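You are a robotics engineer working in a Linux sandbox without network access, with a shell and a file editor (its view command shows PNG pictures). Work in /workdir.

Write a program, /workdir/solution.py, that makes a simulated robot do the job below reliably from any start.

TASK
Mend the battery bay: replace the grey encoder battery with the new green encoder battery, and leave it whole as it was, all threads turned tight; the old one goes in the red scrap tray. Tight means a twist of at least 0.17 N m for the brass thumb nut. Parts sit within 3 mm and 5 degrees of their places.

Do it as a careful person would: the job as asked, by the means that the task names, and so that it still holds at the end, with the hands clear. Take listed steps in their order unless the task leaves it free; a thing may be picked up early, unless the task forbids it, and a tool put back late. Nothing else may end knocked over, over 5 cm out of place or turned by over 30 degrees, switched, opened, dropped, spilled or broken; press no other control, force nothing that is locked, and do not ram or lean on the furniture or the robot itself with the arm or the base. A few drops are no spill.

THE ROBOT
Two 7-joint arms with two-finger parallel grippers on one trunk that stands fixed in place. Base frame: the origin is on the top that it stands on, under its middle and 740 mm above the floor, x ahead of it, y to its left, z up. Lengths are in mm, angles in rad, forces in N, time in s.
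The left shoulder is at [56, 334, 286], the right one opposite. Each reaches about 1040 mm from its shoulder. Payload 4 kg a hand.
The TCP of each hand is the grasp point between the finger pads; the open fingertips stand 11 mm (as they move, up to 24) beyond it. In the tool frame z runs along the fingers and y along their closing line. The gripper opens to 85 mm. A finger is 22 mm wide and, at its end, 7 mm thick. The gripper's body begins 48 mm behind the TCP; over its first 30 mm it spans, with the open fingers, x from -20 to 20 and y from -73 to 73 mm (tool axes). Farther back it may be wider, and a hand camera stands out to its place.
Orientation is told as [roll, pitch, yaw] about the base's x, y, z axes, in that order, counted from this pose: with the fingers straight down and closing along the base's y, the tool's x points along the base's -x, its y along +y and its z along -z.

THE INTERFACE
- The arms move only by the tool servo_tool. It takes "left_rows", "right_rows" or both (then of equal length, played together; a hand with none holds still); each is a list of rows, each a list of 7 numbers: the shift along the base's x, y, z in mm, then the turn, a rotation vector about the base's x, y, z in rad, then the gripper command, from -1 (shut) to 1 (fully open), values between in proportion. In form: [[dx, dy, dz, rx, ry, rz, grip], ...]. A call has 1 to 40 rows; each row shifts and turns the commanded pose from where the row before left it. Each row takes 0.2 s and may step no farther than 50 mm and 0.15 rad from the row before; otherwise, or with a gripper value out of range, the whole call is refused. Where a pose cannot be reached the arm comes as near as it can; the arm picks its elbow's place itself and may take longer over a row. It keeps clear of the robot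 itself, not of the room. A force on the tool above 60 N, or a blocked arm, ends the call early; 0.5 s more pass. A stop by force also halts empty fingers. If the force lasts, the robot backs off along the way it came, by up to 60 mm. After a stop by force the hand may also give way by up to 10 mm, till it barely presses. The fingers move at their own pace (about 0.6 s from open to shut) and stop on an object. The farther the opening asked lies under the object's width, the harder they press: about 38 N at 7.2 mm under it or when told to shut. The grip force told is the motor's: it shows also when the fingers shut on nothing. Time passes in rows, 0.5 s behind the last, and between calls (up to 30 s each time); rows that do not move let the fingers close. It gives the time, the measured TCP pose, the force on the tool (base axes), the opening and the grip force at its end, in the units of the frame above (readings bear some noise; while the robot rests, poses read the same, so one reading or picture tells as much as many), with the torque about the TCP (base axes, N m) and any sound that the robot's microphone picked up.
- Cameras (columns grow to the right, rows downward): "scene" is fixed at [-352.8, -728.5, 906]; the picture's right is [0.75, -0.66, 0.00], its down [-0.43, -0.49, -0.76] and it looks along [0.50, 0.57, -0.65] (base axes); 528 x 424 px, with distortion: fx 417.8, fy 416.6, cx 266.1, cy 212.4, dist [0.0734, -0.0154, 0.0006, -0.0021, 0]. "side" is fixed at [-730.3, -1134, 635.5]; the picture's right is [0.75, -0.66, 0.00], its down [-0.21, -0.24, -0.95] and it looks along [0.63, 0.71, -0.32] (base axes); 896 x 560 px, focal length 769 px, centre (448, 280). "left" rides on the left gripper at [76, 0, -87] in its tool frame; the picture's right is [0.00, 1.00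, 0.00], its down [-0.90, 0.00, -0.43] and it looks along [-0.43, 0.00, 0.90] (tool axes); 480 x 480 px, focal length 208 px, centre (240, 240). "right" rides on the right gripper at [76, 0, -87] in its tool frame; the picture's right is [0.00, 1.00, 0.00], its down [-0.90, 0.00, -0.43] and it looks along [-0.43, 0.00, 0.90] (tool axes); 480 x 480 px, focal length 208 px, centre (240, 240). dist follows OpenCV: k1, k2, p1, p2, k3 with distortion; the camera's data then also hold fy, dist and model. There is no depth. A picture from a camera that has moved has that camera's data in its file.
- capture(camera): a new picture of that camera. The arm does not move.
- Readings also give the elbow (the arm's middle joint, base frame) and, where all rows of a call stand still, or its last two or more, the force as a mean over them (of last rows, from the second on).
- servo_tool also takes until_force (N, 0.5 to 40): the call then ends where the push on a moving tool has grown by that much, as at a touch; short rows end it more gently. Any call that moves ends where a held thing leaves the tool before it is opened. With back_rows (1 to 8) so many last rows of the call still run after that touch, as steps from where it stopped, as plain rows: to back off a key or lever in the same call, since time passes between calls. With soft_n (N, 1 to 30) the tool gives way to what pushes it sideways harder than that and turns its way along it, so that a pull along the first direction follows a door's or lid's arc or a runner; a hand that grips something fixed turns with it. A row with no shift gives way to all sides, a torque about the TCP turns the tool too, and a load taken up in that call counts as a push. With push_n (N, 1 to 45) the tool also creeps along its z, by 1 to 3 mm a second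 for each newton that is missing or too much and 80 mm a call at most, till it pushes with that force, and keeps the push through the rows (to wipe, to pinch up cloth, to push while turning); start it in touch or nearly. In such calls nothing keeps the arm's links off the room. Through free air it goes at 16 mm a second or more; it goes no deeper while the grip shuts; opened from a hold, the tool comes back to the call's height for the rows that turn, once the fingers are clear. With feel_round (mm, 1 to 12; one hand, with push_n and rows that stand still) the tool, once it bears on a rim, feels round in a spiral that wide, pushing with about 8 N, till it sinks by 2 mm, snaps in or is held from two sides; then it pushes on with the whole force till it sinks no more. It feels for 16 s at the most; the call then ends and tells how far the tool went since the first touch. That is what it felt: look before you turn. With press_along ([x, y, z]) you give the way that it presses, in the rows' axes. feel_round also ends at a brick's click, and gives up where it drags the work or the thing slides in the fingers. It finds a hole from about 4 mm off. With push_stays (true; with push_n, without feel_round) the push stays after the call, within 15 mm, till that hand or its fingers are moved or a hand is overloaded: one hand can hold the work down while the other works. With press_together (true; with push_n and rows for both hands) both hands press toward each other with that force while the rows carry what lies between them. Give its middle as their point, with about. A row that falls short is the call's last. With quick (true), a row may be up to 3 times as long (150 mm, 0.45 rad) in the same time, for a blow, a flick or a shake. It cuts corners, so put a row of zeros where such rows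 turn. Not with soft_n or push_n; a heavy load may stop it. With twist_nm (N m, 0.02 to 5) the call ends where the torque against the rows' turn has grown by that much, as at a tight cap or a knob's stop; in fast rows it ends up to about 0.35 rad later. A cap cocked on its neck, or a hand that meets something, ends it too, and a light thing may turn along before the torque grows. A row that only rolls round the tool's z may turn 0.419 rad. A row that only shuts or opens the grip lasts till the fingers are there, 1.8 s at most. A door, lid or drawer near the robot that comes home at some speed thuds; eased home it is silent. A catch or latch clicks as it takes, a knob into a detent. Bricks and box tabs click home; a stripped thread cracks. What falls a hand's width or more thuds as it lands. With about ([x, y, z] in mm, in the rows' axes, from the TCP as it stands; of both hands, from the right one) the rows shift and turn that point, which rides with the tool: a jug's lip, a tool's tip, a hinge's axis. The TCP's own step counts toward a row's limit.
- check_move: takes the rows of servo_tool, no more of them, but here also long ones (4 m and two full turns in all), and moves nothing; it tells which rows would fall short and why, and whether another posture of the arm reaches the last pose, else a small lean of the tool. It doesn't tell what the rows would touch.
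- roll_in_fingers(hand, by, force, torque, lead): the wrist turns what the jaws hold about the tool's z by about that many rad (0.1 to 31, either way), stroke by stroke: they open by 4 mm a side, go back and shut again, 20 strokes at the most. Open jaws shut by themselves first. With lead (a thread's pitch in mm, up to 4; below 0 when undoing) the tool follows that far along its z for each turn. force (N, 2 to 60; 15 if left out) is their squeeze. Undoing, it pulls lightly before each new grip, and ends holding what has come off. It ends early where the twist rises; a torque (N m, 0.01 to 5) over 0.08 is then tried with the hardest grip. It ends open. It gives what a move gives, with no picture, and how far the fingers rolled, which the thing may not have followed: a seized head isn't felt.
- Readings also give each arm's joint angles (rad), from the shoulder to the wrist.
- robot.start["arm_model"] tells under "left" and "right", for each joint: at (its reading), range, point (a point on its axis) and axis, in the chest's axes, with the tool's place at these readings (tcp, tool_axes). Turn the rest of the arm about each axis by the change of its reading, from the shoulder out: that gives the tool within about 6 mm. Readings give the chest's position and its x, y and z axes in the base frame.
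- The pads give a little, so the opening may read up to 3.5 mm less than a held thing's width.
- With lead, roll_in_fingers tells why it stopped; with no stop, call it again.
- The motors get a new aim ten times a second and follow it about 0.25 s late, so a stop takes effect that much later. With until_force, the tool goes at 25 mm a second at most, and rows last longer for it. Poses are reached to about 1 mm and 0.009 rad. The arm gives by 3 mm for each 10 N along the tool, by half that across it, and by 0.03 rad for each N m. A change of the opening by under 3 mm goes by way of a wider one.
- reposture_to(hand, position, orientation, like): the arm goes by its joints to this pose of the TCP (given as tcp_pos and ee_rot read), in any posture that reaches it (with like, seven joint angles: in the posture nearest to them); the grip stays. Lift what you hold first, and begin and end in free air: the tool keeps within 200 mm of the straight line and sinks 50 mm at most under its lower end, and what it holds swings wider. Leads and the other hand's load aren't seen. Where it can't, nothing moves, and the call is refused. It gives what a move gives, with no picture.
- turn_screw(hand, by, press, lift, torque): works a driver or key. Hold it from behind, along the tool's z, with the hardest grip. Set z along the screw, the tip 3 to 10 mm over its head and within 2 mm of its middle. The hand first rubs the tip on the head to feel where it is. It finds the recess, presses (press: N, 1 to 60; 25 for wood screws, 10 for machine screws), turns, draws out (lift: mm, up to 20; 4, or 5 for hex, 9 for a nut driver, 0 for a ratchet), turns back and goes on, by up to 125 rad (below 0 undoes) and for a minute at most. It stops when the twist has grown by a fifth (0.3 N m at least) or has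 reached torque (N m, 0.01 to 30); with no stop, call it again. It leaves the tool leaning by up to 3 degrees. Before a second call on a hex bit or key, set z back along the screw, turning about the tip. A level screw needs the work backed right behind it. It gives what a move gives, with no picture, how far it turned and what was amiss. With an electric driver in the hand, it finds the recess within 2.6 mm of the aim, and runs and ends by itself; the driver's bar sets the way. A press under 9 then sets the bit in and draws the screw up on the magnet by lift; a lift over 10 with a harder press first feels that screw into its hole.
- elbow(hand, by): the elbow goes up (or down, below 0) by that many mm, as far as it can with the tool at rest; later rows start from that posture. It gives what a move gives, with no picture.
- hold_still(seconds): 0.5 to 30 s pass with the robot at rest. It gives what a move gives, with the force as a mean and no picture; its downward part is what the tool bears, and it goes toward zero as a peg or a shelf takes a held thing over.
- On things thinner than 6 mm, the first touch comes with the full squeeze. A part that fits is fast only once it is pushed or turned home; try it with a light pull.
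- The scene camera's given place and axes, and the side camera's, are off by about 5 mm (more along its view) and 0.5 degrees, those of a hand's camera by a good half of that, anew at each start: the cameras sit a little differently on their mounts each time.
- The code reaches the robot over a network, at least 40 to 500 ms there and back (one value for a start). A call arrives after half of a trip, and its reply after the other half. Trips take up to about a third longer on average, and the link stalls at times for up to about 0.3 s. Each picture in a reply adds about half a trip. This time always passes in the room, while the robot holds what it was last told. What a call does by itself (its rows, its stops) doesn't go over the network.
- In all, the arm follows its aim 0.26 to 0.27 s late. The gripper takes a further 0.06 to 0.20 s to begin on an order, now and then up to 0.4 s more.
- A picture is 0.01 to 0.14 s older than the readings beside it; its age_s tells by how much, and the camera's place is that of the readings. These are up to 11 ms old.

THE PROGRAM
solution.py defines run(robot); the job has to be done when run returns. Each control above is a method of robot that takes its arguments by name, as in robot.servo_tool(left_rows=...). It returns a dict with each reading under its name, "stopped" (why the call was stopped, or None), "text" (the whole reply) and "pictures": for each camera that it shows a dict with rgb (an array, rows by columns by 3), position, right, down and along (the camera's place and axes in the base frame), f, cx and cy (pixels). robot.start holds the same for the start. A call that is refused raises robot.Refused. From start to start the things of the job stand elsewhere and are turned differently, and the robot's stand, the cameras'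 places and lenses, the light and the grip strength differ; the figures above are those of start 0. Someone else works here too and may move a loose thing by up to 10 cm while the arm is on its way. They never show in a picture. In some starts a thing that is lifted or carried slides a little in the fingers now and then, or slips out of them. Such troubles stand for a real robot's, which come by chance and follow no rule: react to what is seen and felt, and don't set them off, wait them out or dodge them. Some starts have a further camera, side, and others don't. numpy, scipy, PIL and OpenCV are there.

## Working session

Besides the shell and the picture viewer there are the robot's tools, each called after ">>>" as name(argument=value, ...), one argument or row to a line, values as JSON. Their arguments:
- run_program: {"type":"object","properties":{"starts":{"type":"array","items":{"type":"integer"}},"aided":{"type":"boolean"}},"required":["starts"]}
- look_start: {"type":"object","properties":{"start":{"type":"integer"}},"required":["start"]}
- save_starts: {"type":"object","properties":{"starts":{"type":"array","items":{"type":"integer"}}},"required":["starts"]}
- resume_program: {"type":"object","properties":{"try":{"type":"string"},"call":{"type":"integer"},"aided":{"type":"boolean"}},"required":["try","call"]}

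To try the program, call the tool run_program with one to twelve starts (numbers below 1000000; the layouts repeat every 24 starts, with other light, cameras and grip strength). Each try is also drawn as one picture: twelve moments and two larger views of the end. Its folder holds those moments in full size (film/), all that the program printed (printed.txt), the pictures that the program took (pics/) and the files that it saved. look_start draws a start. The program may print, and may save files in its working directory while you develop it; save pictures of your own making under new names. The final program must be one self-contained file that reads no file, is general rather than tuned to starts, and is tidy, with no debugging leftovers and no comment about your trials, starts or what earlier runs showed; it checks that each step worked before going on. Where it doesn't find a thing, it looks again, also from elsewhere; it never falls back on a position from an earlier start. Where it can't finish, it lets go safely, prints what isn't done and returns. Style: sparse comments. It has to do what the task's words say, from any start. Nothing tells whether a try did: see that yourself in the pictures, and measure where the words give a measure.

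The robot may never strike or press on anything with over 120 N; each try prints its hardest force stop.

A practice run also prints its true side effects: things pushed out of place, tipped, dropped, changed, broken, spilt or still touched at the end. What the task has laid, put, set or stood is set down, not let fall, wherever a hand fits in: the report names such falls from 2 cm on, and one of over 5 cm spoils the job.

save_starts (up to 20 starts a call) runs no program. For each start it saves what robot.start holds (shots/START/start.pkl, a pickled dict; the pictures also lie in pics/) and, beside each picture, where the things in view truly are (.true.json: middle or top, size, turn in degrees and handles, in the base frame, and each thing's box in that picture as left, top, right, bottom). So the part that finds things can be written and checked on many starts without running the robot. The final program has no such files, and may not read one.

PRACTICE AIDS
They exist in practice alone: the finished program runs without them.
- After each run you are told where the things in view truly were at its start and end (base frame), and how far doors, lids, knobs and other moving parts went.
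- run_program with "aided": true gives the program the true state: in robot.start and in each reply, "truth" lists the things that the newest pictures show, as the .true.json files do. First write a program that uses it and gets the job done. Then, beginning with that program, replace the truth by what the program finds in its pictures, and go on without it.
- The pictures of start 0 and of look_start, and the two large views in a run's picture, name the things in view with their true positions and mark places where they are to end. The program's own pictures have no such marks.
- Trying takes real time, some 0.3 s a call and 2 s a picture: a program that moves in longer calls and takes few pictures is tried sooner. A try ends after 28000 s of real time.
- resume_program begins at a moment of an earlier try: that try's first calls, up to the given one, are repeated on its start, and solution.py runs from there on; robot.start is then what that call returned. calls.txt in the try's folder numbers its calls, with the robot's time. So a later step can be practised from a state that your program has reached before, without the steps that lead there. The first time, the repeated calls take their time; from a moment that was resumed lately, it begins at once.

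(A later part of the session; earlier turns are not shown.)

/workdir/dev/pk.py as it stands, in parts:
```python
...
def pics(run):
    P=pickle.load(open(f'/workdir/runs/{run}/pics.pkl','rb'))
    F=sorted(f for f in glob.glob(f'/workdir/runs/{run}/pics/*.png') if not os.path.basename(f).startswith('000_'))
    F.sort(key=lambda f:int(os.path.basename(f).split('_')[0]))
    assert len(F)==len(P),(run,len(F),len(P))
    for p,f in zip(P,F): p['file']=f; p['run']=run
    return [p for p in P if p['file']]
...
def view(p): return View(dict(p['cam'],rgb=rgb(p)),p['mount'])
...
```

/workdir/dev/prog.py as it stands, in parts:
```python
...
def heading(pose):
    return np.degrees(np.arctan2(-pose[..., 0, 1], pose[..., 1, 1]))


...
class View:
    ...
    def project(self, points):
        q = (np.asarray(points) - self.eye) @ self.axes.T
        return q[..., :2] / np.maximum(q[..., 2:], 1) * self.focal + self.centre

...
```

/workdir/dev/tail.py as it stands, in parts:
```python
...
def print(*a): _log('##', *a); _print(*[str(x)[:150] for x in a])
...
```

>>> run_program(
  starts=[58,59,60,61,62,63,64,65,66,67,68,69],
  aided=true,
)

```text
start 58: the program ran to its end; ended at 1239 s after 502 calls; force stops 0; side effects: none; picture: runs/032_start58/film.png
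truly, at the start (base frame, mm): battery cover middle [115.0, 0.0, 87.0], turned -90.0 degrees; green encoder battery middle [129.0, -183.0, 13.0], turned 0.0 degrees; brass thumb nut middle [115.0, 56.0, 90.0], turned -90.0 degrees; brass thumb nut middle [115.0, -56.0, 90.0], turned -90.0 degrees; grey encoder battery middle [115.0, 0.0, 63.0], turned -90.0 degrees; red scrap tray top [15.0, 188.0, 4.0], turned -91.0 degrees; gripper leaflet middle [214.0, -690.0, 133.0], turned -90.0 degrees; carton leaflet middle [234.0, 910.0, 133.0], turned -90.0 degrees; red tape gun middle [-86.0, 644.0, 29.0], turned 10.0 degrees
truly, at the end (base frame, mm): battery cover middle [115.0, 0.0, 86.0], turned -90.0 degrees; green encoder battery middle [115.0, 0.0, 63.0], turned -90.0 degrees; brass thumb nut middle [115.0, 56.0, 90.0], turned -138.0 degrees; brass thumb nut middle [115.0, -56.0, 90.0], turned -24.0 degrees; grey encoder battery middle [13.0, 188.0, 17.0], turned -92.0 degrees; red scrap tray top [15.0, 188.0, 4.0], turned -91.0 degrees; gripper leaflet middle [214.0, -690.0, 133.0], turned -90.0 degrees; carton leaflet middle [234.0, 910.0, 133.0], turned -90.0 degrees; red tape gun middle [-86.0, 644.0, 29.0], turned 10.0 degrees
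Setback: the left thumb nut is not where it was
The battery bay is mended.

start 59: the program ran to its end; ended at 1214 s after 498 calls; force stops 0; side effects: none; picture: runs/032_start59/film.png
truly, at the start (base frame, mm): battery cover middle [115.0, 0.0, 87.0], turned -90.0 degrees; green encoder battery middle [42.0, -136.0, 13.0], turned -105.0 degrees; brass thumb nut middle [115.0, 56.0, 90.0], turned -90.0 degrees; brass thumb nut middle [115.0, -56.0, 90.0], turned -90.0 degrees; grey encoder battery middle [115.0, 0.0, 63.0], turned -90.0 degrees; red scrap tray top [31.0, 165.0, 4.0], turned -61.0 degrees; gripper leaflet middle [214.0, -690.0, 133.0], turned -90.0 degrees; carton leaflet middle [234.0, 910.0, 133.0], turned -90.0 degrees; red tape gun middle [-86.0, 644.0, 29.0], turned 10.0 degrees
truly, at the end (base frame, mm): battery cover middle [115.0, 0.0, 87.0], turned -90.0 degrees; green encoder battery middle [42.0, -136.0, 13.0], turned -105.0 degrees; brass thumb nut middle [-93.0, -274.0, 8.0], turned 49.0 degrees; brass thumb nut middle [83.0, -176.0, 8.0], turned 95.0 degrees; grey encoder battery middle [115.0, 0.0, 63.0], turned -90.0 degrees; red scrap tray top [31.0, 165.0, 4.0], turned -61.0 degrees; gripper leaflet middle [214.0, -690.0, 133.0], turned -90.0 degrees; carton leaflet middle [234.0, 910.0, 133.0], turned -90.0 degrees; red tape gun middle [-86.0, 644.0, 29.0], turned 10.0 degrees
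Setback: the left thumb nut slipped out of the fingers
Setback: the left thumb nut slipped out of the fingers
Setback: the left thumb nut is not where it was
Setback: the left thumb nut is not where it was
Setback: the left thumb nut is not where it was
Setback: the left thumb nut is not where it was
Stopped: the left thumb nut is nowhere to be seen. Not done: take off the left thumb nut; take off the cover; put the grey battery in the scrap tray;

start 60: the program ran to its end; ended at 1130 s after 464 calls; force stops 0; side effects: none; picture: runs/032_start60/film.png
truly, at the start (base frame, mm): battery cover middle [115.0, 0.0, 87.0], turned -90.0 degrees; green encoder battery middle [168.0, -117.0, 13.0], turned 9.0 degrees; brass thumb nut middle [115.0, 56.0, 90.0], turned -90.0 degrees; brass thumb nut middle [115.0, -56.0, 90.0], turned -90.0 degrees; grey encoder battery middle [115.0, 0.0, 63.0], turned -90.0 degrees; red scrap tray top [84.0, 177.0, 4.0], turned -117.0 degrees; gripper leaflet middle [214.0, -690.0, 133.0], turned -90.0 degrees; carton leaflet middle [234.0, 910.0, 133.0], turned -90.0 degrees; red tape gun middle [-86.0, 644.0, 29.0], turned 10.0 degrees
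truly, at the end (base frame, mm): battery cover middle [116.0, 0.0, 86.0], turned -90.0 degrees; green encoder battery middle [115.0, 0.0, 63.0], turned -90.0 degrees; brass thumb nut middle [115.0, 56.0, 90.0], turned -22.0 degrees; brass thumb nut middle [115.0, -56.0, 90.0], turned 42.0 degrees; grey encoder battery middle [86.0, 178.0, 17.0], turned -87.0 degrees; red scrap tray top [84.0, 177.0, 4.0], turned -117.0 degrees; gripper leaflet middle [214.0, -690.0, 133.0], turned -90.0 degrees; carton leaflet middle [234.0, 910.0, 133.0], turned -90.0 degrees; red tape gun middle [-86.0, 644.0, 29.0], turned 10.0 degrees
The battery bay is mended.

start 61: the program ran to its end; ended at 1161 s after 488 calls; force stops 0; side effects: none; picture: runs/032_start61/film.png
truly, at the start (base frame, mm): battery cover middle [115.0, 0.0, 87.0], turned -90.0 degrees; green encoder battery middle [175.0, -216.0, 13.0], turned -165.0 degrees; brass thumb nut middle [115.0, 56.0, 90.0], turned -90.0 degrees; brass thumb nut middle [115.0, -56.0, 90.0], turned -90.0 degrees; grey encoder battery middle [115.0, 0.0, 63.0], turned -90.0 degrees; red scrap tray top [71.0, 188.0, 4.0], turned -70.0 degrees; gripper leaflet middle [214.0, -690.0, 133.0], turned -90.0 degrees; carton leaflet middle [234.0, 910.0, 133.0], turned -90.0 degrees; red tape gun middle [-86.0, 644.0, 29.0], turned 10.0 degrees
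truly, at the end (base frame, mm): battery cover middle [115.0, 1.0, 86.0], turned -90.0 degrees; green encoder battery middle [115.0, 0.0, 63.0], turned -91.0 degrees; brass thumb nut middle [115.0, 56.0, 90.0], turned -25.0 degrees; brass thumb nut middle [115.0, -56.0, 90.0], turned -20.0 degrees; grey encoder battery middle [72.0, 189.0, 17.0], turned -100.0 degrees; red scrap tray top [71.0, 188.0, 4.0], turned -70.0 degrees; gripper leaflet middle [214.0, -690.0, 133.0], turned -90.0 degrees; carton leaflet middle [234.0, 910.0, 133.0], turned -90.0 degrees; red tape gun middle [-86.0, 644.0, 29.0], turned 10.0 degrees
The battery bay is mended.

start 62: the program ran to its end; ended at 1166 s after 511 calls; force stops 0; side effects: none; picture: runs/032_start62/film.png
truly, at the start (base frame, mm): battery cover middle [115.0, 0.0, 87.0], turned -90.0 degrees; green encoder battery middle [3.0, -142.0, 13.0], turned 12.0 degrees; brass thumb nut middle [115.0, 56.0, 90.0], turned -90.0 degrees; brass thumb nut middle [115.0, -56.0, 90.0], turned -90.0 degrees; grey encoder battery middle [115.0, 0.0, 63.0], turned -90.0 degrees; red scrap tray top [26.0, 143.0, 4.0], turned -78.0 degrees; gripper leaflet middle [214.0, -690.0, 133.0], turned -90.0 degrees; carton leaflet middle [234.0, 910.0, 133.0], turned -90.0 degrees; red tape gun middle [-86.0, 644.0, 29.0], turned 10.0 degrees
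truly, at the end (base frame, mm): battery cover middle [116.0, 1.0, 86.0], turned -90.0 degrees; green encoder battery middle [115.0, 0.0, 63.0], turned -90.0 degrees; brass thumb nut middle [115.0, 56.0, 90.0], turned 38.0 degrees; brass thumb nut middle [115.0, -56.0, 90.0], turned 159.0 degrees; grey encoder battery middle [25.0, 143.0, 17.0], turned -79.0 degrees; red scrap tray top [26.0, 143.0, 4.0], turned -78.0 degrees; gripper leaflet middle [214.0, -690.0, 133.0], turned -90.0 degrees; carton leaflet middle [234.0, 910.0, 133.0], turned -90.0 degrees; red tape gun middle [-86.0, 644.0, 29.0], turned 10.0 degrees
Setback: the right thumb nut slipped out of the fingers
The battery bay is mended.

start 63: the program ran to its end; ended at 1180 s after 506 calls; force stops 0; side effects: none; picture: runs/032_start63/film.png
truly, at the start (base frame, mm): battery cover middle [165.0, 0.0, 87.0], turned -90.0 degrees; green encoder battery middle [80.0, -93.0, 13.0], turned -160.0 degrees; brass thumb nut middle [165.0, 56.0, 90.0], turned -90.0 degrees; brass thumb nut middle [165.0, -56.0, 90.0], turned -90.0 degrees; grey encoder battery middle [165.0, 0.0, 63.0], turned -90.0 degrees; red scrap tray top [61.0, 199.0, 4.0], turned -78.0 degrees; gripper leaflet middle [264.0, -690.0, 133.0], turned -90.0 degrees; jaw sensor middle [55.0, -540.0, 14.0], turned -90.0 degrees; blue air fitting middle [60.0, -470.0, 13.0], turned -90.0 degrees; battery leaflet middle [304.0, 42.0, 128.0], turned -97.0 degrees; spacer bush middle [-15.0, -540.0, 8.0], turned -180.0 degrees; knurled nut middle [-10.0, -470.0, 8.0], turned -90.0 degrees; sliding jaw middle [-85.0, -543.0, 19.0], turned 90.0 degrees; gripper finger middle [-85.0, -471.0, 26.0], turned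 90.0 degrees
truly, at the end (base frame, mm): battery cover middle [165.0, 1.0, 86.0], turned -90.0 degrees; green encoder battery middle [165.0, 0.0, 63.0], turned -90.0 degrees; brass thumb nut middle [165.0, 56.0, 90.0], turned -175.0 degrees; brass thumb nut middle [165.0, -56.0, 90.0], turned -28.0 degrees; grey encoder battery middle [63.0, 198.0, 17.0], turned 42.0 degrees; red scrap tray top [61.0, 199.0, 4.0], turned -78.0 degrees; gripper leaflet middle [264.0, -690.0, 133.0], turned -90.0 degrees; carton leaflet middle [284.0, 910.0, 133.0], turned -90.0 degrees; red tape gun middle [-36.0, 644.0, 29.0], turned 10.0 degrees; brown carton back top flap middle [4.0, 870.0, 11.0], turned to 0.0 degrees (shut 90.0, open 0.0); jaw sensor middle [55.0, -540.0, 14.0], turned -90.0 degrees
truly, parts that move: brown carton back top flap turns from 90 (shut) to 0 (open) degrees: 0 at the start, 0 to 0 on the way, 0 at the end
Setback: the left thumb nut is not where it was
The battery bay is mended.

start 64: the program ran to its end; ended at 1194 s after 506 calls; force stops 0; side effects: none; picture: runs/032_start64/film.png
truly, at the start (base frame, mm): battery cover middle [115.0, 0.0, 87.0], turned -90.0 degrees; green encoder battery middle [71.0, -117.0, 13.0], turned 79.0 degrees; brass thumb nut middle [115.0, 56.0, 90.0], turned -90.0 degrees; brass thumb nut middle [115.0, -56.0, 90.0], turned -90.0 degrees; grey encoder battery middle [115.0, 0.0, 63.0], turned -90.0 degrees; gripper leaflet middle [214.0, -690.0, 133.0], turned -90.0 degrees; carton leaflet middle [234.0, 910.0, 133.0], turned -90.0 degrees; red tape gun middle [-86.0, 644.0, 29.0], turned 10.0 degrees
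truly, at the end (base frame, mm): battery cover middle [115.0, -1.0, 86.0], turned -91.0 degrees; green encoder battery middle [115.0, 0.0, 63.0], turned -90.0 degrees; brass thumb nut middle [115.0, 56.0, 90.0], turned -19.0 degrees; brass thumb nut middle [115.0, -56.0, 90.0], turned 42.0 degrees; grey encoder battery middle [47.0, 181.0, 17.0], turned -86.0 degrees; red scrap tray top [49.0, 178.0, 4.0], turned -115.0 degrees; gripper leaflet middle [214.0, -690.0, 133.0], turned -90.0 degrees; carton leaflet middle [234.0, 910.0, 133.0], turned -90.0 degrees; red tape gun middle [-86.0, 644.0, 29.0], turned 10.0 degrees
The battery bay is mended.

start 65: the program ran to its end; ended at 1115 s after 494 calls; force stops 0; side effects: none; picture: runs/032_start65/film.png
truly, at the start (base frame, mm): battery cover middle [115.0, 0.0, 87.0], turned -90.0 degrees; green encoder battery middle [122.0, -191.0, 13.0], turned -116.0 degrees; brass thumb nut middle [115.0, 56.0, 90.0], turned -90.0 degrees; brass thumb nut middle [115.0, -56.0, 90.0], turned -90.0 degrees; grey encoder battery middle [115.0, 0.0, 63.0], turned -90.0 degrees; red scrap tray top [28.0, 183.0, 4.0], turned -108.0 degrees; gripper leaflet middle [214.0, -690.0, 133.0], turned -90.0 degrees; carton leaflet middle [234.0, 910.0, 133.0], turned -90.0 degrees; red tape gun middle [-86.0, 644.0, 29.0], turned 10.0 degrees
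truly, at the end (base frame, mm): battery cover middle [115.0, 1.0, 86.0], turned -90.0 degrees; brass thumb nut middle [115.0, 56.0, 90.0], turned -21.0 degrees; brass thumb nut middle [115.0, -56.0, 90.0], turned 27.0 degrees; grey encoder battery middle [28.0, 181.0, 17.0], turned -78.0 degrees; red scrap tray top [28.0, 183.0, 4.0], turned -108.0 degrees; gripper leaflet middle [214.0, -690.0, 133.0], turned -90.0 degrees; carton leaflet middle [234.0, 910.0, 133.0], turned -90.0 degrees; red tape gun middle [-86.0, 644.0, 29.0], turned 10.0 degrees
The battery bay is mended.

start 66: the program ran to its end; ended at 1045 s after 478 calls; force stops 0; side effects: none; picture: runs/032_start66/film.png
truly, at the start (base frame, mm): battery cover middle [165.0, 0.0, 87.0], turned -90.0 degrees; green encoder battery middle [109.0, -195.0, 13.0], turned 143.0 degrees; brass thumb nut middle [165.0, 56.0, 90.0], turned -90.0 degrees; brass thumb nut middle [165.0, -56.0, 90.0], turned -90.0 degrees; grey encoder battery middle [165.0, 0.0, 63.0], turned -90.0 degrees; red scrap tray top [113.0, 171.0, 4.0], turned -101.0 degrees; battery leaflet middle [315.0, -90.0, 128.0], turned -93.0 degrees; scrap tray middle [113.0, 171.0, 13.0], turned -101.0 degrees
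truly, at the end (base frame, mm): battery cover middle [166.0, 0.0, 86.0], turned -90.0 degrees; green encoder battery middle [165.0, 0.0, 63.0], turned -90.0 degrees; brass thumb nut middle [165.0, 56.0, 90.0], turned -20.0 degrees; brass thumb nut middle [165.0, -56.0, 90.0], turned -2.0 degrees; grey encoder battery middle [115.0, 172.0, 17.0], turned -101.0 degrees; red scrap tray top [113.0, 171.0, 4.0], turned -101.0 degrees; gripper leaflet middle [263.0, -690.0, 133.0], turned -90.0 degrees; carton leaflet middle [284.0, 910.0, 133.0], turned -90.0 degrees; red tape gun middle [-36.0, 644.0, 29.0], turned 10.0 degrees; jaw sensor middle [55.0, -540.0, 14.0], turned -90.0 degrees
The battery bay is mended.

start 67: the program ran to its end; ended at 1085 s after 508 calls; force stops 0; side effects: none; picture: runs/032_start67/film.png
truly, at the start (base frame, mm): battery cover middle [165.0, 0.0, 87.0], turned -90.0 degrees; green encoder battery middle [112.0, -187.0, 13.0], turned -163.0 degrees; brass thumb nut middle [165.0, 56.0, 90.0], turned -90.0 degrees; brass thumb nut middle [165.0, -56.0, 90.0], turned -90.0 degrees; grey encoder battery middle [165.0, 0.0, 63.0], turned -90.0 degrees; red scrap tray top [61.0, 150.0, 4.0], turned -85.0 degrees; battery leaflet middle [297.0, -69.0, 128.0], turned -85.0 degrees; red tape gun middle [-36.0, 644.0, 29.0], turned 10.0 degrees; carton leaflet middle [284.0, 910.0, 133.0], turned -90.0 degrees
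truly, at the end (base frame, mm): battery cover middle [165.0, 1.0, 86.0], turned -90.0 degrees; green encoder battery middle [165.0, 0.0, 63.0], turned -91.0 degrees; brass thumb nut middle [165.0, 56.0, 90.0], turned 99.0 degrees; brass thumb nut middle [165.0, -56.0, 90.0], turned -10.0 degrees; grey encoder battery middle [61.0, 150.0, 17.0], turned -86.0 degrees; red scrap tray top [61.0, 150.0, 4.0], turned -85.0 degrees; gripper leaflet middle [263.0, -690.0, 133.0], turned -90.0 degrees; carton leaflet middle [284.0, 910.0, 133.0], turned -90.0 degrees; red tape gun middle [-36.0, 644.0, 29.0], turned 10.0 degrees; brown carton back top flap middle [4.0, 870.0, 11.0], turned to 0.0 degrees (shut 90.0, open 0.0); jaw sensor middle [55.0, -540.0, 14.0], turned -90.0 degrees
truly, parts that move: brown carton back top flap turns from 90 (shut) to 0 (open) degrees: 0 at the start, 0 to 0 on the way, 0 at the end
Setback: the cover is not where it was
The battery bay is mended.

start 68: the program ran to its end; ended at 1126 s after 496 calls; force stops 0; side effects: none; picture: runs/032_start68/film.png
truly, at the start (base frame, mm): battery cover middle [115.0, 0.0, 87.0], turned -90.0 degrees; green encoder battery middle [62.0, -137.0, 13.0], turned -7.0 degrees; brass thumb nut middle [115.0, 56.0, 90.0], turned -90.0 degrees; brass thumb nut middle [115.0, -56.0, 90.0], turned -90.0 degrees; grey encoder battery middle [115.0, 0.0, 63.0], turned -90.0 degrees; red scrap tray top [28.0, 147.0, 4.0], turned -59.0 degrees; gripper leaflet middle [214.0, -690.0, 133.0], turned -90.0 degrees; carton leaflet middle [234.0, 910.0, 133.0], turned -90.0 degrees; red tape gun middle [-86.0, 644.0, 29.0], turned 10.0 degrees
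truly, at the end (base frame, mm): battery cover middle [115.0, -1.0, 86.0], turned -90.0 degrees; green encoder battery middle [115.0, 0.0, 63.0], turned -91.0 degrees; brass thumb nut middle [115.0, 56.0, 90.0], turned -21.0 degrees; brass thumb nut middle [115.0, -56.0, 90.0], turned 10.0 degrees; grey encoder battery middle [26.0, 146.0, 17.0], turned -89.0 degrees; red scrap tray top [28.0, 147.0, 4.0], turned -59.0 degrees; gripper leaflet middle [214.0, -690.0, 133.0], turned -90.0 degrees; carton leaflet middle [234.0, 910.0, 133.0], turned -90.0 degrees; red tape gun middle [-86.0, 644.0, 29.0], turned 10.0 degrees
The battery bay is mended.

start 69: the program ran to its end; ended at 1216 s after 506 calls; force stops 0; side effects: none; picture: runs/032_start69/film.png
truly, at the start (base frame, mm): battery cover middle [115.0, 0.0, 87.0], turned -90.0 degrees; green encoder battery middle [189.0, -48.0, 13.0], turned -89.0 degrees; brass thumb nut middle [115.0, 56.0, 90.0], turned -90.0 degrees; brass thumb nut middle [115.0, -56.0, 90.0], turned -90.0 degrees; grey encoder battery middle [115.0, 0.0, 63.0], turned -90.0 degrees; red scrap tray top [60.0, 178.0, 4.0], turned -114.0 degrees; gripper leaflet middle [214.0, -690.0, 133.0], turned -90.0 degrees; carton leaflet middle [234.0, 910.0, 133.0], turned -90.0 degrees; red tape gun middle [-86.0, 644.0, 29.0], turned 10.0 degrees
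truly, at the end (base frame, mm): battery cover middle [114.0, 1.0, 86.0], turned -90.0 degrees; green encoder battery middle [115.0, 0.0, 63.0], turned -90.0 degrees; brass thumb nut middle [115.0, 56.0, 90.0], turned -22.0 degrees; brass thumb nut middle [115.0, -56.0, 90.0], turned -22.0 degrees; grey encoder battery middle [62.0, 179.0, 17.0], turned -85.0 degrees; red scrap tray top [60.0, 178.0, 4.0], turned -114.0 degrees; gripper leaflet middle [214.0, -690.0, 133.0], turned -90.0 degrees; carton leaflet middle [234.0, 910.0, 133.0], turned -90.0 degrees; red tape gun middle [-86.0, 644.0, 29.0], turned 10.0 degrees
Setback: the cover is not where it was
Setback: the cover slipped out of the fingers
Setback: the cover slipped out of the fingers
The battery bay is mended.
```

```bash
cd /workdir/dev; cat sl.sh lg.sh; grep -n "slipped" ../runs/032_start59/log.txt; awk '/slipped/{f=1} f' ../runs/032_start59/log.txt | grep -E "PIC|sight|##" | cut -c1-220 | head -70
```

```text
#!/bin/bash
# sl.sh run from to : short log
./lg.sh $1 $2 $3 400 | grep -v REFUSED | sed 's/ F [^ ]* T [^ ]*//; s/fit_nut\/start_nut\///; s/lay_aside\/relay\///; s/remove_nut\/take_off\///; s/pick\/take\///; s/[a-z]* hand out of reach, approached as far as the arm can: /OOR /; s/ \(cov\|gre\|red\|scr\)\[[^ ]*//g; s/\.[0-9]\([, ]\)\(-\?[0-9]*\)\.[0-9],\(-\?[0-9]*\)\.[0-9] r/\1\2,\3 r/; s/ t[0-9]* / /' | awk '{k=$3" "$5" "$7; if (k!=p) print; p=k}' | cut -c1-${4:-170}
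#!/bin/bash
# lg.sh run from to : log lines by call number
awk -v a=$2 -v b=$3 '{ if ($1 ~ /^[0-9]+$/) n=$1; if (n>=a && n<=b) print }' /workdir/runs/$1/log.txt | sed 's/the force on the tool chang.*/TOUCH/; s/ (left hand)//; s/ (right hand)//; s/fetch_upright\///; s/fetch\///' | cut -c1-${4:-200}
208:## Setback: the left thumb nut slipped out of the fingers
228:## Setback: the left thumb nut slipped out of the fingers
## Setback: the left thumb nut slipped out of the fingers
183 remove_nut/take_off/lay_aside/relay/locate/look_round/look PIC cov[115,0,87]y-90.0t0 gre[42,-136,13]y-105.0t0 bra[175,-176,12]y-110.0t90 bra[83,-176,8]y95.0t0 gre[115,0,63]y-90.0t0 red[31,165,4]y-61.0tNone scr[31,165
     sight left thumb nut 0.99 [ 173.4 -177.4   12.5] -20.7 up [-0.3 -0.9  0. ] 3.5s
189 remove_nut/take_off/lay_aside/relay/pick/take/confirm/look PIC cov[115,0,87]y-90.0t0 gre[42,-136,13]y-105.0t0 bra[175,-176,12]y-110.0t90 bra[83,-176,8]y95.0t0 gre[115,0,63]y-90.0t0 red[31,165,4]y-61.0tNone scr[31,165
     sight left thumb nut 1.0 [ 174.7 -177.4   12.5] -22.3 up [-0.3 -0.9  0. ] 1.1s
191 remove_nut/take_off/lay_aside/relay/pick/take/confirm/look PIC cov[115,0,87]y-90.0t0 gre[42,-136,13]y-105.0t0 bra[175,-176,12]y-110.0t90 bra[83,-176,8]y95.0t0 gre[115,0,63]y-90.0t0 red[31,165,4]y-61.0tNone scr[31,165
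     sight left thumb nut 0.89 [ 174.5 -177.4   12.5] -24.4 up [-0.3 -0.9  0. ] 1.3s
## Setback: the left thumb nut slipped out of the fingers
200 remove_nut/take_off/lay_aside/relay/locate/look_round/look PIC cov[115,0,87]y-90.0t0 gre[42,-136,13]y-105.0t0 bra[-93,-274,8]y49.0t0 bra[83,-176,8]y95.0t0 gre[115,0,63]y-90.0t0 red[31,165,4]y-61.0tNone scr[31,165,13]
     sight left thumb nut 0.0 1.8s
206 remove_nut/take_off/lay_aside/relay/locate/look_round/look PIC cov[115,0,87]y-90.0t0 gre[42,-136,13]y-105.0t0 bra[-93,-274,8]y49.0t0 bra[83,-176,8]y95.0t0 gre[115,0,63]y-90.0t0 red[31,165,4]y-61.0tNone scr[31,165,13]
     sight left thumb nut 0.0 1.8s
209 remove_nut/take_off/lay_aside/relay/locate/look_round/look PIC cov[115,0,87]y-90.0t0 gre[42,-136,13]y-105.0t0 bra[-93,-274,8]y49.0t0 bra[83,-176,8]y95.0t0 gre[115,0,63]y-90.0t0 red[31,165,4]y-61.0tNone scr[31,165,13]
     sight left thumb nut 0.0 2.6s
211 remove_nut/take_off/lay_aside/relay/locate/look_round/look PIC cov[115,0,87]y-90.0t0 gre[42,-136,13]y-105.0t0 bra[-93,-274,8]y49.0t0 bra[83,-176,8]y95.0t0 gre[115,0,63]y-90.0t0 red[31,165,4]y-61.0tNone scr[31,165,13]
     sight left thumb nut 0.0 1.3s
214 remove_nut/take_off/lay_aside/relay/locate/look_round/look PIC cov[115,0,87]y-90.0t0 gre[42,-136,13]y-105.0t0 bra[-93,-274,8]y49.0t0 bra[83,-176,8]y95.0t0 gre[115,0,63]y-90.0t0 red[31,165,4]y-61.0tNone
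     sight left thumb nut 0.0 2.4s
217 remove_nut/take_off/lay_aside/relay/locate/look_round/look PIC cov[115,0,87]y-90.0t0 gre[42,-136,13]y-105.0t0 bra[-93,-274,8]y49.0t0 bra[83,-176,8]y95.0t0 gre[115,0,63]y-90.0t0 red[31,165,4]y-61.0tNone scr[31,165,13]
     sight left thumb nut 0.0 2.4s
219 remove_nut/take_off/lay_aside/relay/locate/look_round/look PIC cov[115,0,87]y-90.0t0 gre[42,-136,13]y-105.0t0 bra[-93,-274,8]y49.0t0 bra[83,-176,8]y95.0t0 gre[115,0,63]y-90.0t0 red[31,165,4]y-61.0tNone scr[31,165,13]
     sight left thumb nut 0.0 1.6s
222 remove_nut/take_off/lay_aside/relay/locate/look_round/look PIC cov[115,0,87]y-90.0t0 gre[42,-136,13]y-105.0t0 bra[-93,-274,8]y49.0t0 bra[83,-176,8]y95.0t0 gre[115,0,63]y-90.0t0 red[31,165,4]y-61.0tNone scr[31,165,13]
     sight left thumb nut 0.0 1.5s
225 remove_nut/take_off/lay_aside/relay/locate/look_round/look PIC cov[115,0,87]y-90.0t0 gre[42,-136,13]y-105.0t0 bra[-93,-274,8]y49.0t0 bra[83,-176,8]y95.0t0 gre[115,0,63]y-90.0t0 red[31,165,4]y-61.0tNone scr[31,165,13]
     sight left thumb nut 0.0 1.5s
234 remove_nut/take_off/lay_aside/relay/locate/look_round/look PIC cov[115,0,87]y-90.0t0 gre[42,-136,13]y-105.0t0 bra[-93,-274,8]y49.0t0 bra[83,-176,8]y95.0t0 gre[115,0,63]y-90.0t0 red[31,165,4]y-61.0tNone
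     sight left thumb nut 0.0 0.3s
236 remove_nut/take_off/lay_aside/relay/locate/look_round/look PIC cov[115,0,87]y-90.0t0 gre[42,-136,13]y-105.0t0 bra[-93,-274,8]y49.0t0 bra[83,-176,8]y95.0t0 gre[115,0,63]y-90.0t0 red[31,165,4]y-61.0tNone scr[31,165,13]
     sight left thumb nut 0.0 2.7s
239 remove_nut/take_off/lay_aside/relay/locate/look_round/look PIC cov[115,0,87]y-90.0t0 gre[42,-136,13]y-105.0t0 bra[-93,-274,8]y49.0t0 bra[83,-176,8]y95.0t0 gre[115,0,63]y-90.0t0 red[31,165,4]y-61.0tNone scr[31,165,13]
     sight left thumb nut 0.0 0.4s
242 remove_nut/take_off/lay_aside/relay/locate/look_round/look PIC cov[115,0,87]y-90.0t0 gre[42,-136,13]y-105.0t0 bra[-93,-274,8]y49.0t0 bra[83,-176,8]y95.0t0 gre[115,0,63]y-90.0t0 red[31,165,4]y-61.0tNone scr[31,165,13]
     sight left thumb nut 0.0 1.5s
244 remove_nut/take_off/lay_aside/relay/locate/look_round/look PIC cov[115,0,87]y-90.0t0 gre[42,-136,13]y-105.0t0 bra[-93,-274,8]y49.0t0 bra[83,-176,8]y95.0t0 gre[115,0,63]y-90.0t0 red[31,165,4]y-61.0tNone scr[31,165,13]
     sight left thumb nut 0.0 0.9s
247 remove_nut/take_off/lay_aside/relay/locate/look_round/look PIC cov[115,0,87]y-90.0t0 gre[42,-136,13]y-105.0t0 bra[-93,-274,8]y49.0t0 bra[83,-176,8]y95.0t0 gre[115,0,63]y-90.0t0 red[31,165,4]y-61.0tNone scr[31,165,13]
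     sight left thumb nut 0.0 0.4s
249 remove_nut/take_off/lay_aside/relay/locate/look_round/look PIC cov[115,0,87]y-90.0t0 gre[42,-136,13]y-105.0t0 bra[-93,-274,8]y49.0t0 bra[83,-176,8]y95.0t0 gre[115,0,63]y-90.0t0 red[31,165,4]y-61.0tNone scr[31,165,13]
     sight left thumb nut 0.0 0.4s
253 remove_nut/take_off/lay_aside/relay/locate/look_round/look PIC cov[115,0,87]y-90.0t0 gre[42,-136,13]y-105.0t0 bra[-93,-274,8]y49.0t0 bra[83,-176,8]y95.0t0 gre[115,0,63]y-90.0t0 red[31,165,4]y-61.0tNone scr[31,165,13]
     sight left thumb nut 0.0 0.4s
256 remove_nut/take_off/lay_aside/relay/locate/look_round/look PIC cov[115,0,87]y-90.0t0 gre[42,-136,13]y-105.0t0 bra[-93,-274,8]y49.0t0 bra[83,-176,8]y95.0t0 gre[115,0,63]y-90.0t0 red[31,165,4]y-61.0tNone scr[31,165,13]
     sight left thumb nut 0.61 [120.  -64.   94.5] 158.9 up [-0.3 -0.9  0. ] 2.6s
261 remove_nut/take_off/lay_aside/relay/pick/take/confirm/look PIC cov[115,0,87]y-90.0t0 gre[42,-136,13]y-105.0t0 bra[-93,-274,8]y49.0t0 bra[83,-176,8]y95.0t0 gre[115,0,63]y-90.0t0 red[31,165,4]y-61.0tNone scr[31,165,13]
     sight left thumb nut 0.0 0.0s
## Setback: the left thumb nut is not where it was
262 remove_nut/take_off/lay_aside/relay/locate/look_round/look PIC cov[115,0,87]y-90.0t0 gre[42,-136,13]y-105.0t0 bra[-93,-274,8]y49.0t0 bra[83,-176,8]y95.0t0 gre[115,0,63]y-90.0t0 red[31,165,4]y-61.0tNone scr[31,165,13]
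     sight left thumb nut 0.0 1.9s
267 remove_nut/take_off/lay_aside/relay/locate/look_round/look PIC cov[115,0,87]y-90.0t0 gre[42,-136,13]y-105.0t0 bra[-93,-274,8]y49.0t0 bra[83,-176,8]y95.0t0 gre[115,0,63]y-90.0t0 red[31,165,4]y-61.0tNone scr[31,165,13]
     sight left thumb nut 0.0 1.4s
270 remove_nut/take_off/lay_aside/relay/locate/look_round/look PIC cov[115,0,87]y-90.0t0 gre[42,-136,13]y-105.0t0 bra[-93,-274,8]y49.0t0 bra[83,-176,8]y95.0t0 gre[115,0,63]y-90.0t0 red[31,165,4]y-61.0tNone scr[31,165,13]
     sight left thumb nut 0.0 0.4s
273 remove_nut/take_off/lay_aside/relay/locate/look_round/look PIC cov[115,0,87]y-90.0t0 gre[42,-136,13]y-105.0t0 bra[-93,-274,8]y49.0t0 bra[83,-176,8]y95.0t0 gre[115,0,63]y-90.0t0 red[31,165,4]y-61.0tNone scr[31,165,13]
     sight left thumb nut 0.0 2.2s
275 remove_nut/take_off/lay_aside/relay/locate/look_round/look PIC cov[115,0,87]y-90.0t0 gre[42,-136,13]y-105.0t0 bra[-93,-274,8]y49.0t0 bra[83,-176,8]y95.0t0 gre[115,0,63]y-90.0t0 red[31,165,4]y-61.0tNone scr[31,165,13]
     sight left thumb nut 0.0 3.7s
278 remove_nut/take_off/lay_aside/relay/locate/look_round/look PIC cov[115,0,87]y-90.0t0 gre[42,-136,13]y-105.0t0 bra[-93,-274,8]y49.0t0 bra[83,-176,8]y95.0t0 gre[115,0,63]y-90.0t0 red[31,165,4]y-61.0tNone scr[31,165,13]
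     sight left thumb nut 0.0 0.4s
280 remove_nut/take_off/lay_aside/relay/locate/look_round/look PIC cov[115,0,87]y-90.0t0 gre[42,-136,13]y-105.0t0 bra[-93,-274,8]y49.0t0 bra[83,-176,8]y95.0t0 gre[115,0,63]y-90.0t0 red[31,165,4]y-61.0tNone scr[31,165,13]
     sight left thumb nut 0.0 0.4s
283 remove_nut/take_off/lay_aside/relay/locate/look_round/look PIC cov[115,0,87]y-90.0t0 gre[42,-136,13]y-105.0t0 bra[-93,-274,8]y49.0t0 bra[83,-176,8]y95.0t0 gre[115,0,63]y-90.0t0 red[31,165,4]y-61.0tNone scr[31,165,13]
     sight left thumb nut 0.0 0.4s
286 remove_nut/take_off/lay_aside/relay/locate/look_round/look PIC cov[115,0,87]y-90.0t0 gre[42,-136,13]y-105.0t0 bra[-93,-274,8]y49.0t0 bra[83,-176,8]y95.0t0 gre[115,0,63]y-90.0t0 red[31,165,4]y-61.0tNone scr[31,165,13]
     sight left thumb nut 0.0 0.9s
295 remove_nut/take_off/lay_aside/relay/locate/look_round/look PIC cov[115,0,87]y-90.0t0 gre[42,-136,13]y-105.0t0 bra[-93,-274,8]y49.0t0 bra[83,-176,8]y95.0t0 gre[115,0,63]y-90.0t0 red[31,165,4]y-61.0tNone scr[31,165,13]
     sight left thumb nut 0.0 0.3s
297 remove_nut/take_off/lay_aside/relay/locate/look_round/look PIC cov[115,0,87]y-90.0t0 gre[42,-136,13]y-105.0t0 bra[-93,-274,8]y49.0t0 bra[83,-176,8]y95.0t0 gre[115,0,63]y-90.0t0 red[31,165,4]y-61.0tNone scr[31,165,13]
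     sight left thumb nut 0.0 2.1s
300 remove_nut/take_off/lay_aside/relay/locate/look_round/look PIC cov[115,0,87]y-90.0t0 gre[42,-136,13]y-105.0t0 bra[-93,-274,8]y49.0t0 bra[83,-176,8]y95.0t0 gre[115,0,63]y-90.0t0 red[31,165,4]y-61.0tNone scr[31,165,13]
```

```bash
cd /workdir/dev; cat sl2.py; python3 sl2.py '../runs/032*' n
```

```text
import glob,re,sys
key={'right thumb nut':('bra',None),'left thumb nut':('bra',None),'cover':('cov',0),'green battery':('gre',0),'grey battery':('gre',-1)}
for f in sorted(glob.glob('/workdir/runs/'+sys.argv[1]+'/log.txt')):
    L=open(f).read().split('\n')
    for i,l in enumerate(L):
        m=re.search(r'the (.*) slipped',l)
        if not m: continue
        forced=any('DROP' in x for x in L[i-6:i])
        if forced!=(sys.argv[2]=='f'): continue
        j=max(k for k in range(i) if re.search('(take/grip|stroke/grip|stroke) ',L[k])); t0=int(re.search(r' t(\d+)',L[j])[1])
        q=[x for x in L[:i] if re.match(r'\d+ t',x) and 'check_load' not in x][-1].split()
        pic=next((x for x in L[i:] if 'PIC' in x),''); k,n=key[m[1]]; T=re.findall(k+r'(\[[^\]]*\])y[^t]*(t\d+)',pic)
        print(f.split('/')[3].replace('start',''),m[1][:5],q[3].split('/')[0][:8],'/'.join(q[3].split('/')[-2:]),f'+{int(q[1][1:])-t0}s',[round(float(v)) for v in q[5].split(',')],'>',*[''.join(t) for t in (T if n is None else T[n:][:1])])
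.. left  remove_n glide/move +15s [114, -111, 152] > [175,-176,12]t90 [83,-176,8]t0
.. left  remove_n rise/move +5s [185, -220, 149] > [-93,-274,8]t0 [83,-176,8]t0
.. right fit_nut rise/move +4s [130, -210, 152] > [84,-129,8]t0 [131,-209,8]t0
.. cover fit_cove rise/move +5s [28, -121, 152] > [29,-117,10]t0
.. cover fit_cove rise/move +4s [31, -118, 148] > [29,-119,10]t0
```

View /workdir/runs/032_start59/film.png

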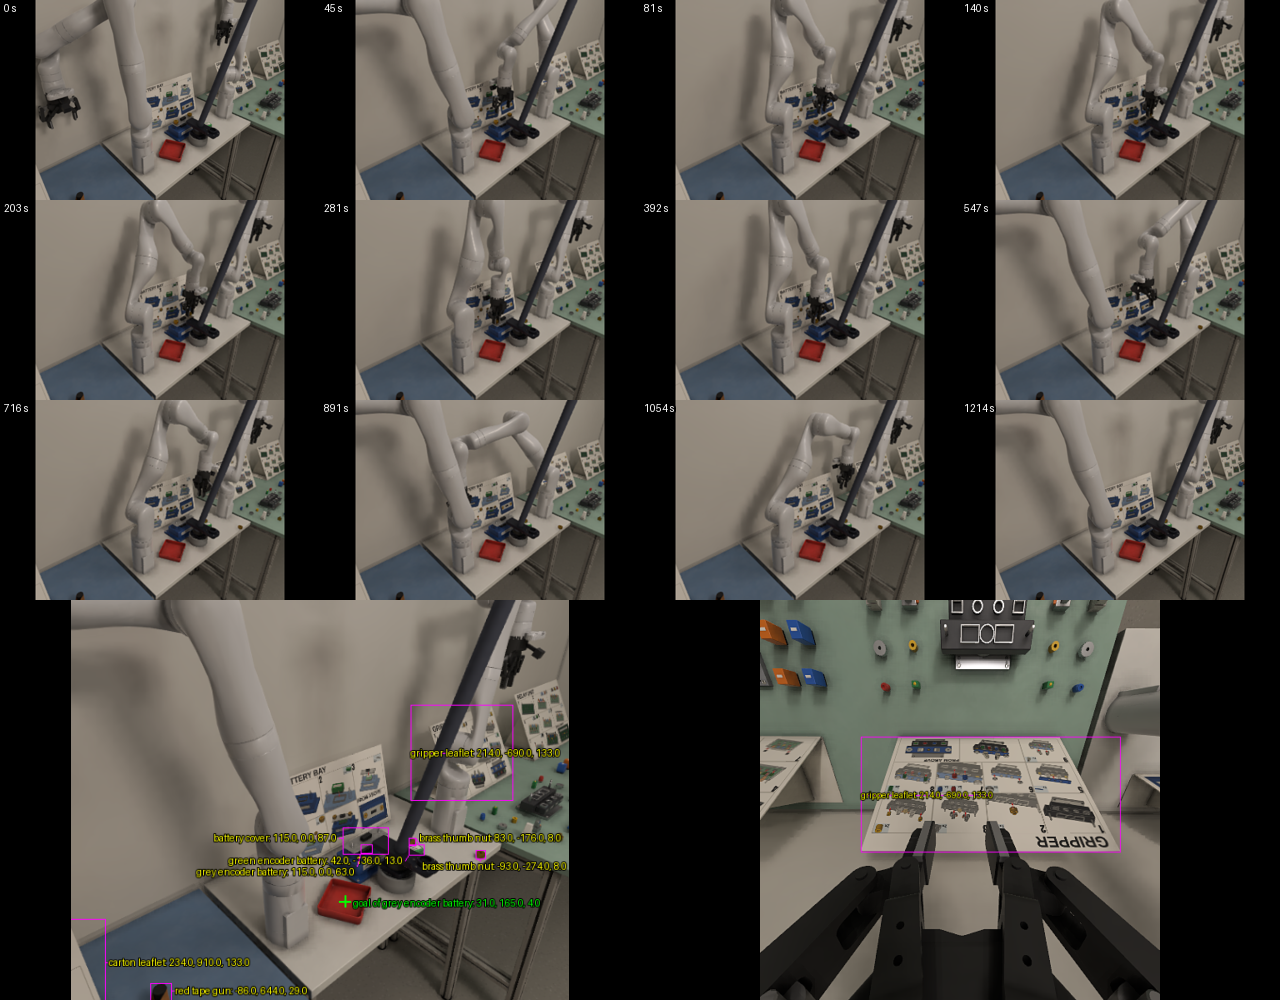

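```bash
cd /workdir/dev; python3 sl2.py '0*' n | cut -c1-130; cat g6.py pk.py; cat c1.py
```

```text
013_13 green step travel/move +5s [114, 0, 161] > [219,-211,13]t0
013_3 green step lift/move +2s [115, -141, 152] > [80,-158,13]t0
013_3 green step travel/swing +6s [80, -158, 152] > [89,-169,15]t90
014_13 green step lift/move +2s [175, -216, 153] > [149,-169,15]t90
014_3 grey  step lift/move +2s [133, -206, 143] > [111,-201,13]t0
014_9 grey  step travel/swing +7s [-19, -134, 152] > [-31,-136,26]t90
015_13 cover take_off glide/move +12s [69, -112, 152] > [-5,-157,10]t0
015_13 cover fit_cove lift/move +2s [34, -192, 138] > [34,-188,10]t0
015_3 left  remove_n glide/move +7s [103, -119, 153] > [112,-29,93]t34 [116,-190,8]t0
015_9 left  fit_nut glide/move +6s [-5, -145, 153] > [-463,-356,-708]t44 [115,-56,90]t0
020_24 left  remove_n glide/move +7s [128, -177, 150] >
020_26 right remove_n set_down/move +9s [118, -159, 61] >
020_26 green fit_batt lift/move +2s [50, -116, 150] >
020_30 grey  scrap lift/move +3s [117, 1, 152] >
021_26 cover take_off lift/move +5s [115, 1, 154] > [115,0,87]t0
022_3 left  fit_nut lift/move +3s [164, -240, 152] > [134,-247,9]t174 [115,-56,90]t0
022_3 left  fit_nut lift/move +3s [98, -221, 122] > [122,-231,8]t180 [115,-56,90]t0
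022_30 right remove_n set_down/move +12s [83, -147, 65] > [115,56,90]t0 [146,-206,12]t90
022_30 cover fit_cove lift/move +4s [35, -158, 150] > [36,-159,10]t0
022_38 right remove_n glide/move +10s [99, -144, 152] > [115,56,90]t0 [136,-331,12]t90
022_40 left  fit_nut lift/move +3s [133, -205, 150] > [133,-161,8]t0 [115,-56,90]t0
022_9 left  fit_nut lift/move +3s [133, -210, 136] > [133,-162,8]t180 [115,-56,90]t0
025_24 green fit_batt travel/swing +5s [35, -178, 153] > [36,-178,13]t0
025_24 cover fit_cove rise/move +4s [212, -271, 129] > [212,-270,10]t0
025_24 cover fit_cove set_down/move +66s [35, -159, 101] > [33,-160,10]t0
025_24 right fit_nut rise/move +4s [101, -144, 152] > [133,-210,8]t0 [100,-144,8]t0
025_24 left  fit_nut rise/move +3s [132, -211, 153] > [218,-318,12]t45 [115,-56,90]t0
025_3 right fit_nut rise/move +3s [118, -194, 142] > [166,-242,8]t0 [118,-234,8]t180
025_3 right fit_nut travel/swing +15s [114, -157, 153] > [166,-242,8]t0 [114,-161,12]t90
025_9 left  fit_nut rise/move +5s [132, -208, 152] > [95,-220,8]t0 [115,-56,90]t0
026_38 left  fit_nut glide/move +6s [130, -63, 150] > [142,-176,8]t0 [115,-56,90]t0
026_49 cover fit_cove rise/move +4s [99, -145, 153] > [99,-143,10]t0
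026_55 green fit_batt rise/move +3s [39, -198, 147] > [41,-216,13]t0
026_55 green fit_batt set_down/touch +14s [210, -305, 64] > [214,-316,13]t0
026_57 green fit_batt rise/move +4s [-1, -201, 153] > [3,-194,13]t0
026_57 right fit_nut rise/move +3s [133, -126, 152] > [37,-128,8]t0 [176,-151,8]t180
026_57 left  fit_nut rise/move +4s [37, -127, 132] > [35,-99,8]t0 [115,-56,90]t0
from g1 import *
import types
st=pickle.load(open('/workdir/shots/0/start.pkl','rb')); rb=types.SimpleNamespace(start=st,Refused=KeyError)
def mkjob(p):
    J=Job(rb); c,_=mkcell(p); J.cell.bay,J.cell.leaflet=c.bay,c.leaflet; J.arm=J.arms[p['hand']=='left']
    for t in J.cell.things: t.pose=p['known'][t.name]; t.seated=t is not J.tray and t.pose is not None and distance(t.pose,c.bay@t.seat)<3
    return J
if __name__=='__main__':
  for run in ['012_start4','012_start7','012_start18']:
    for p in pics(run):
        if 'leave' in p['where'] or p['where']=='scrap/look':
            J=mkjob(p); t=J.cover if 'cover' in p['where'] else J.new if 'fit' in p['where'] else J.old; m=J.sight(t,view(p)); print(run,t.name,round(m.agreement,2),round(distance(m.pose,t.pose),1),round(angle(m.pose,t.pose),1),J.scrapped(J.old))
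import pickle,glob,sys,os,cv2,types
from prog import *
from dat import grid
def pics(run):
    P=pickle.load(open(f'/workdir/runs/{run}/pics.pkl','rb'))
    F=sorted(f for f in glob.glob(f'/workdir/runs/{run}/pics/*.png') if not os.path.basename(f).startswith('000_'))
    F.sort(key=lambda f:int(os.path.basename(f).split('_')[0]))
    assert len(F)==len(P),(run,len(F),len(P))
    for p,f in zip(P,F): p['file']=f; p['run']=run
    return [p for p in P if p['file']]
def rgb(p): return cv2.imread(p['file'])[:,:,::-1].copy()
def view(p): return View(dict(p['cam'],rgb=rgb(p)),p['mount'])
def true(p,name): return [t for t in p['truth'] or [] if name in t['name'] and 'centre' in t]
def pic(run,n): return [p for p in pics(run) if p['n']==n][0]
def crop(p,place,r=50,sc=3,draw=None):
    v=view(p); c=np.clip(v.project(np.array(place,float)),r,480-r).astype(int); im=cv2.resize(rgb(p)[c[1]-r:c[1]+r,c[0]-r:c[0]+r],None,fx=sc,fy=sc,interpolation=cv2.INTER_CUBIC)
    if draw is not None:
        for q in v.project(draw): cv2.circle(im,tuple(np.int32((q-c+r+.5)*sc)),1,(255,0,255),-1)
    return im
from g6 import *
CS=[('031_start2','cover',(35,67,31)),('031_start9','old',(56,37,49)),('031_start20','old',(34,57,28)),('031_start14','nut0',(42,-50,8)),('027_start19','nut',(-8,-55,8)),('031_start16','nut1',(185,-9,12)),('031_start3','nut1',(53,-272,12)),('031_start22','nut0',(17,-298,8)),('031_start5','nut1',(52,-291,8)),('027_start7','nut',(111,-381,12))]
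if __name__=='__main__':
  I=[]
  for run,k,c in CS:
    P=pics(run); c=np.array(c,float); best=None
    for p in P:
        T=[t for t in p['truth'] if 'centre' in t and norm(t['centre']-c)<8]
        if not T or p['leaflet'] is None: continue
        v=view(p); J=mkjob(p); px=v.project(c)-v.centre
        if px[1]<10 and abs(px).max()<200:
            rays=c+np.linspace(.08,.9,20)[:,None]*(v.eye-c); J.cell.things=[]; s=min(J.cell.gap(rays,None).min(),8)*30-norm(v.eye-c)
            if best is None or s>best[0]: best=s,p,T[0]
    _,p,t=best; print(run,t['centre'],t['yaw'],t['tilt'],[(n,(K[:3,3]).round().tolist(),K[2,:3].round(1).tolist()) for n,K in P[-1]['known'].items() if K is not None and norm(K[:3,3]-c)<30])
    I.append(cv2.resize(crop(p,c,70,2),(240,240)))
  cv2.imwrite('/tmp/a.png',np.vstack([np.hstack(I[:5]),np.hstack(I[5:])])[:,:,::-1])Traceback (most recent call last):
  File "/workdir/dev/sl2.py", line 10, in <module>
    j=max(k for k in range(i) if re.search('(take/grip|stroke/grip|stroke) ',L[k])); t0=int(re.search(r' t(\d+)',L[j])[1])
ValueError: max() iterable argument is empty
```

```bash
cd /workdir/dev; cat ed.py; cat t13.py; cat > c2.py <<'E'
from g6 import *
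import prog
P=[p for p in pics('032_start59') if 200<=p['n']<=256]
c=np.array([-93,-274,8.])
I=[]
for p in P:
    v=view(p); px=v.project(c)-v.centre
    print(p['n'],p['hand'],p['pose'][:3,3].round(),round(heading(p['pose'])),px.round(),round(norm(v.eye-c)))
    if abs(px).max()<230 and px[1]<60:
        im=rgb(p); cv2.circle(im,tuple(np.int32(px+240)),22,(255,0,255),1); I.append(cv2.resize(im,(360,360)))
cv2.imwrite('/tmp/a.png',np.hstack(I[:4])[:,:,::-1])
E
python3 c2.py
```

```text
def sub(f,*pairs):
    s=open('/workdir/dev/'+f).read()
    for a,b in zip(pairs[::2],pairs[1::2]):
        assert s.count(a)==1,(f,s.count(a),a)
        s=s.replace(a,b)
    open('/workdir/dev/'+f,'w').write(s)
def cut(f,a,b,new):
    s=open('/workdir/dev/'+f).read(); i=s.index(a); j=s.index(b,i+1) if b else len(s)
    open('/workdir/dev/'+f,'w').write(s[:i]+new+s[j:])
from t6 import *
import collections
rng=np.random.default_rng(int(sys.argv[1])); n=0; kind=sys.argv[3]; tot=collections.Counter()
while n<int(sys.argv[2]):
    bx=rng.choice([115,115,165]); J=Job(rb); C=J.cell; C.bay=frame((bx,0,0),-90); C.leaflet=Leaflet(bx+rng.uniform(70,105),rng.uniform(-100,100),0)
    J.tray.pose=frame((60,190,12.5),-80); arm=J.arms[1]; J.new.pose=frame((rng.uniform(30,170),rng.uniform(-240,-110),12.5),rng.uniform(0,180))
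    t={'nut':J.nuts[1],'new':J.new,'cover':J.cover}[kind]; home=J.new.pose
    for o in J.nuts+[J.cover]:
        o.seated=False; o.pose=C.choose_target(arm,o,o.plain_grasp(1),upright((0,0,0),180),C.spots(o,Thing.layings[0]))[1]
    if kind=='nut':
        J.cover.pose=C.bay@J.cover.seat; J.cover.seated=True
    if kind!='new' and rng.random()<.5: J.new.pose=C.bay@J.new.seat; J.new.seated=True
    s=rng.choice([1,1,rng.random()]); pl=C.bay[:3,3]*(1-s)+s*t.pose[:3,3]+rng.normal(0,{'nut':75,'new':28,'cover':20}[kind],3); pl=C.floor(pl,t).place
    k={'nut':rng.choice([0,0,2,3,3]),'new':rng.choice([0,0,1,2,2,3,3,3]),'cover':3}[kind]
    t.pose=t.resting(frame(pl,rng.uniform(0,360))@[ON_SIDE,ON_END,UPSIDE_DOWN,UPRIGHT][k],pl[2]); t.fallen=True
    if C.gap(apply(t.pose,t.corners()),t).min()<-2 or not on_bench(pl): continue
    n+=1; out=[]; t0=time.time()
    for hop in range(6):
        if C.choose_grasp(t,J.seats(t,range(0,360,30) if kind=='nut' else [0]),arm): out.append('SEAT'); break
        for cr,(i,A) in itertools.product((False,True),enumerate(t.layings)):
            S=C.spots(t,A)._replace(cramped=cr); p=C.choose_grasp(t,S,arm)
            if p: break
        else: out.append('STUCK'); break
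        arm,g=p; P=C.choose_target(arm,t,g,t.pose@g.hand,S)[1]; out.append(f'{arm.name[0]}{"C"*cr}{d(t.pose@g.hand)}>{i}{d(P@g.hand)}')
        up=P[2,:3]; j=abs(up).argmax() if kind!='nut' else 2
        if kind=='nut' and abs(up[2])<.7: v=np.array([0,0,1])-P[:3,2]*up[2]
        else: v=P[:3,j]*np.sign(up[j])
        R=np.eye(4); R[:3,:3]=Rotation.align_vectors([[0,0,1]],[v])[0].as_matrix()@P[:3,:3]; R[:3,3]=P[:3,3]; t.pose=t.resting(R)
    tot[(out[-1][:5],len(out))]+=1
    if out[-1]!='SEAT' or len(out)>4 or time.time()-t0>60: print(bx,'SEUP'[k],pl.round(),'leaf',round(float(box_gap(pl,C.leaflet.pose,C.leaflet.half))),*out,f'{time.time()-t0:.0f}s',flush=True)
print(tot)
200 left [ 186. -221.  152.] -24 [-297. -302.] 328
206 left [ 113. -149.  202.] 0 [-137. -254.] 333
209 left [ 116. -120.  170.] 90 [ 227. -196.] 332
211 left [  30. -160.  170.] 90 [ 119. -142.] 278
214 left [ 173. -251.  201.] 90 [201. -58.] 387
217 left [ 115. -150.  199.] 180 [67. 75.] 415
219 left [115.   1. 201.] 180 [150.  73.] 483
222 left [115.   0. 170.] 90 [ 306. -439.] 378
225 left [115.   0. 199.] 0 [-305. -257.] 412
234 right [ 165. -120.  339.] -180 [61. 50.] 554
236 right [114.   1. 200.] 180 [156.  78.] 481
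239 right [116.  -0. 170.] -90 [-117.  118.] 475
242 right [116.   0. 200.] 0 [-297. -261.] 410
244 right [115. 149. 199.] 0 [-467. -262.] 521
247 right [116. 120. 169.] -90 [-103.  158.] 569
249 right [ 28. 160. 171.] -90 [-59. 167.] 578
253 right [174. 250. 200.] -90 [-110.  175.] 713
256 right [115. 150. 200.] -180 [239.  81.] 579
```

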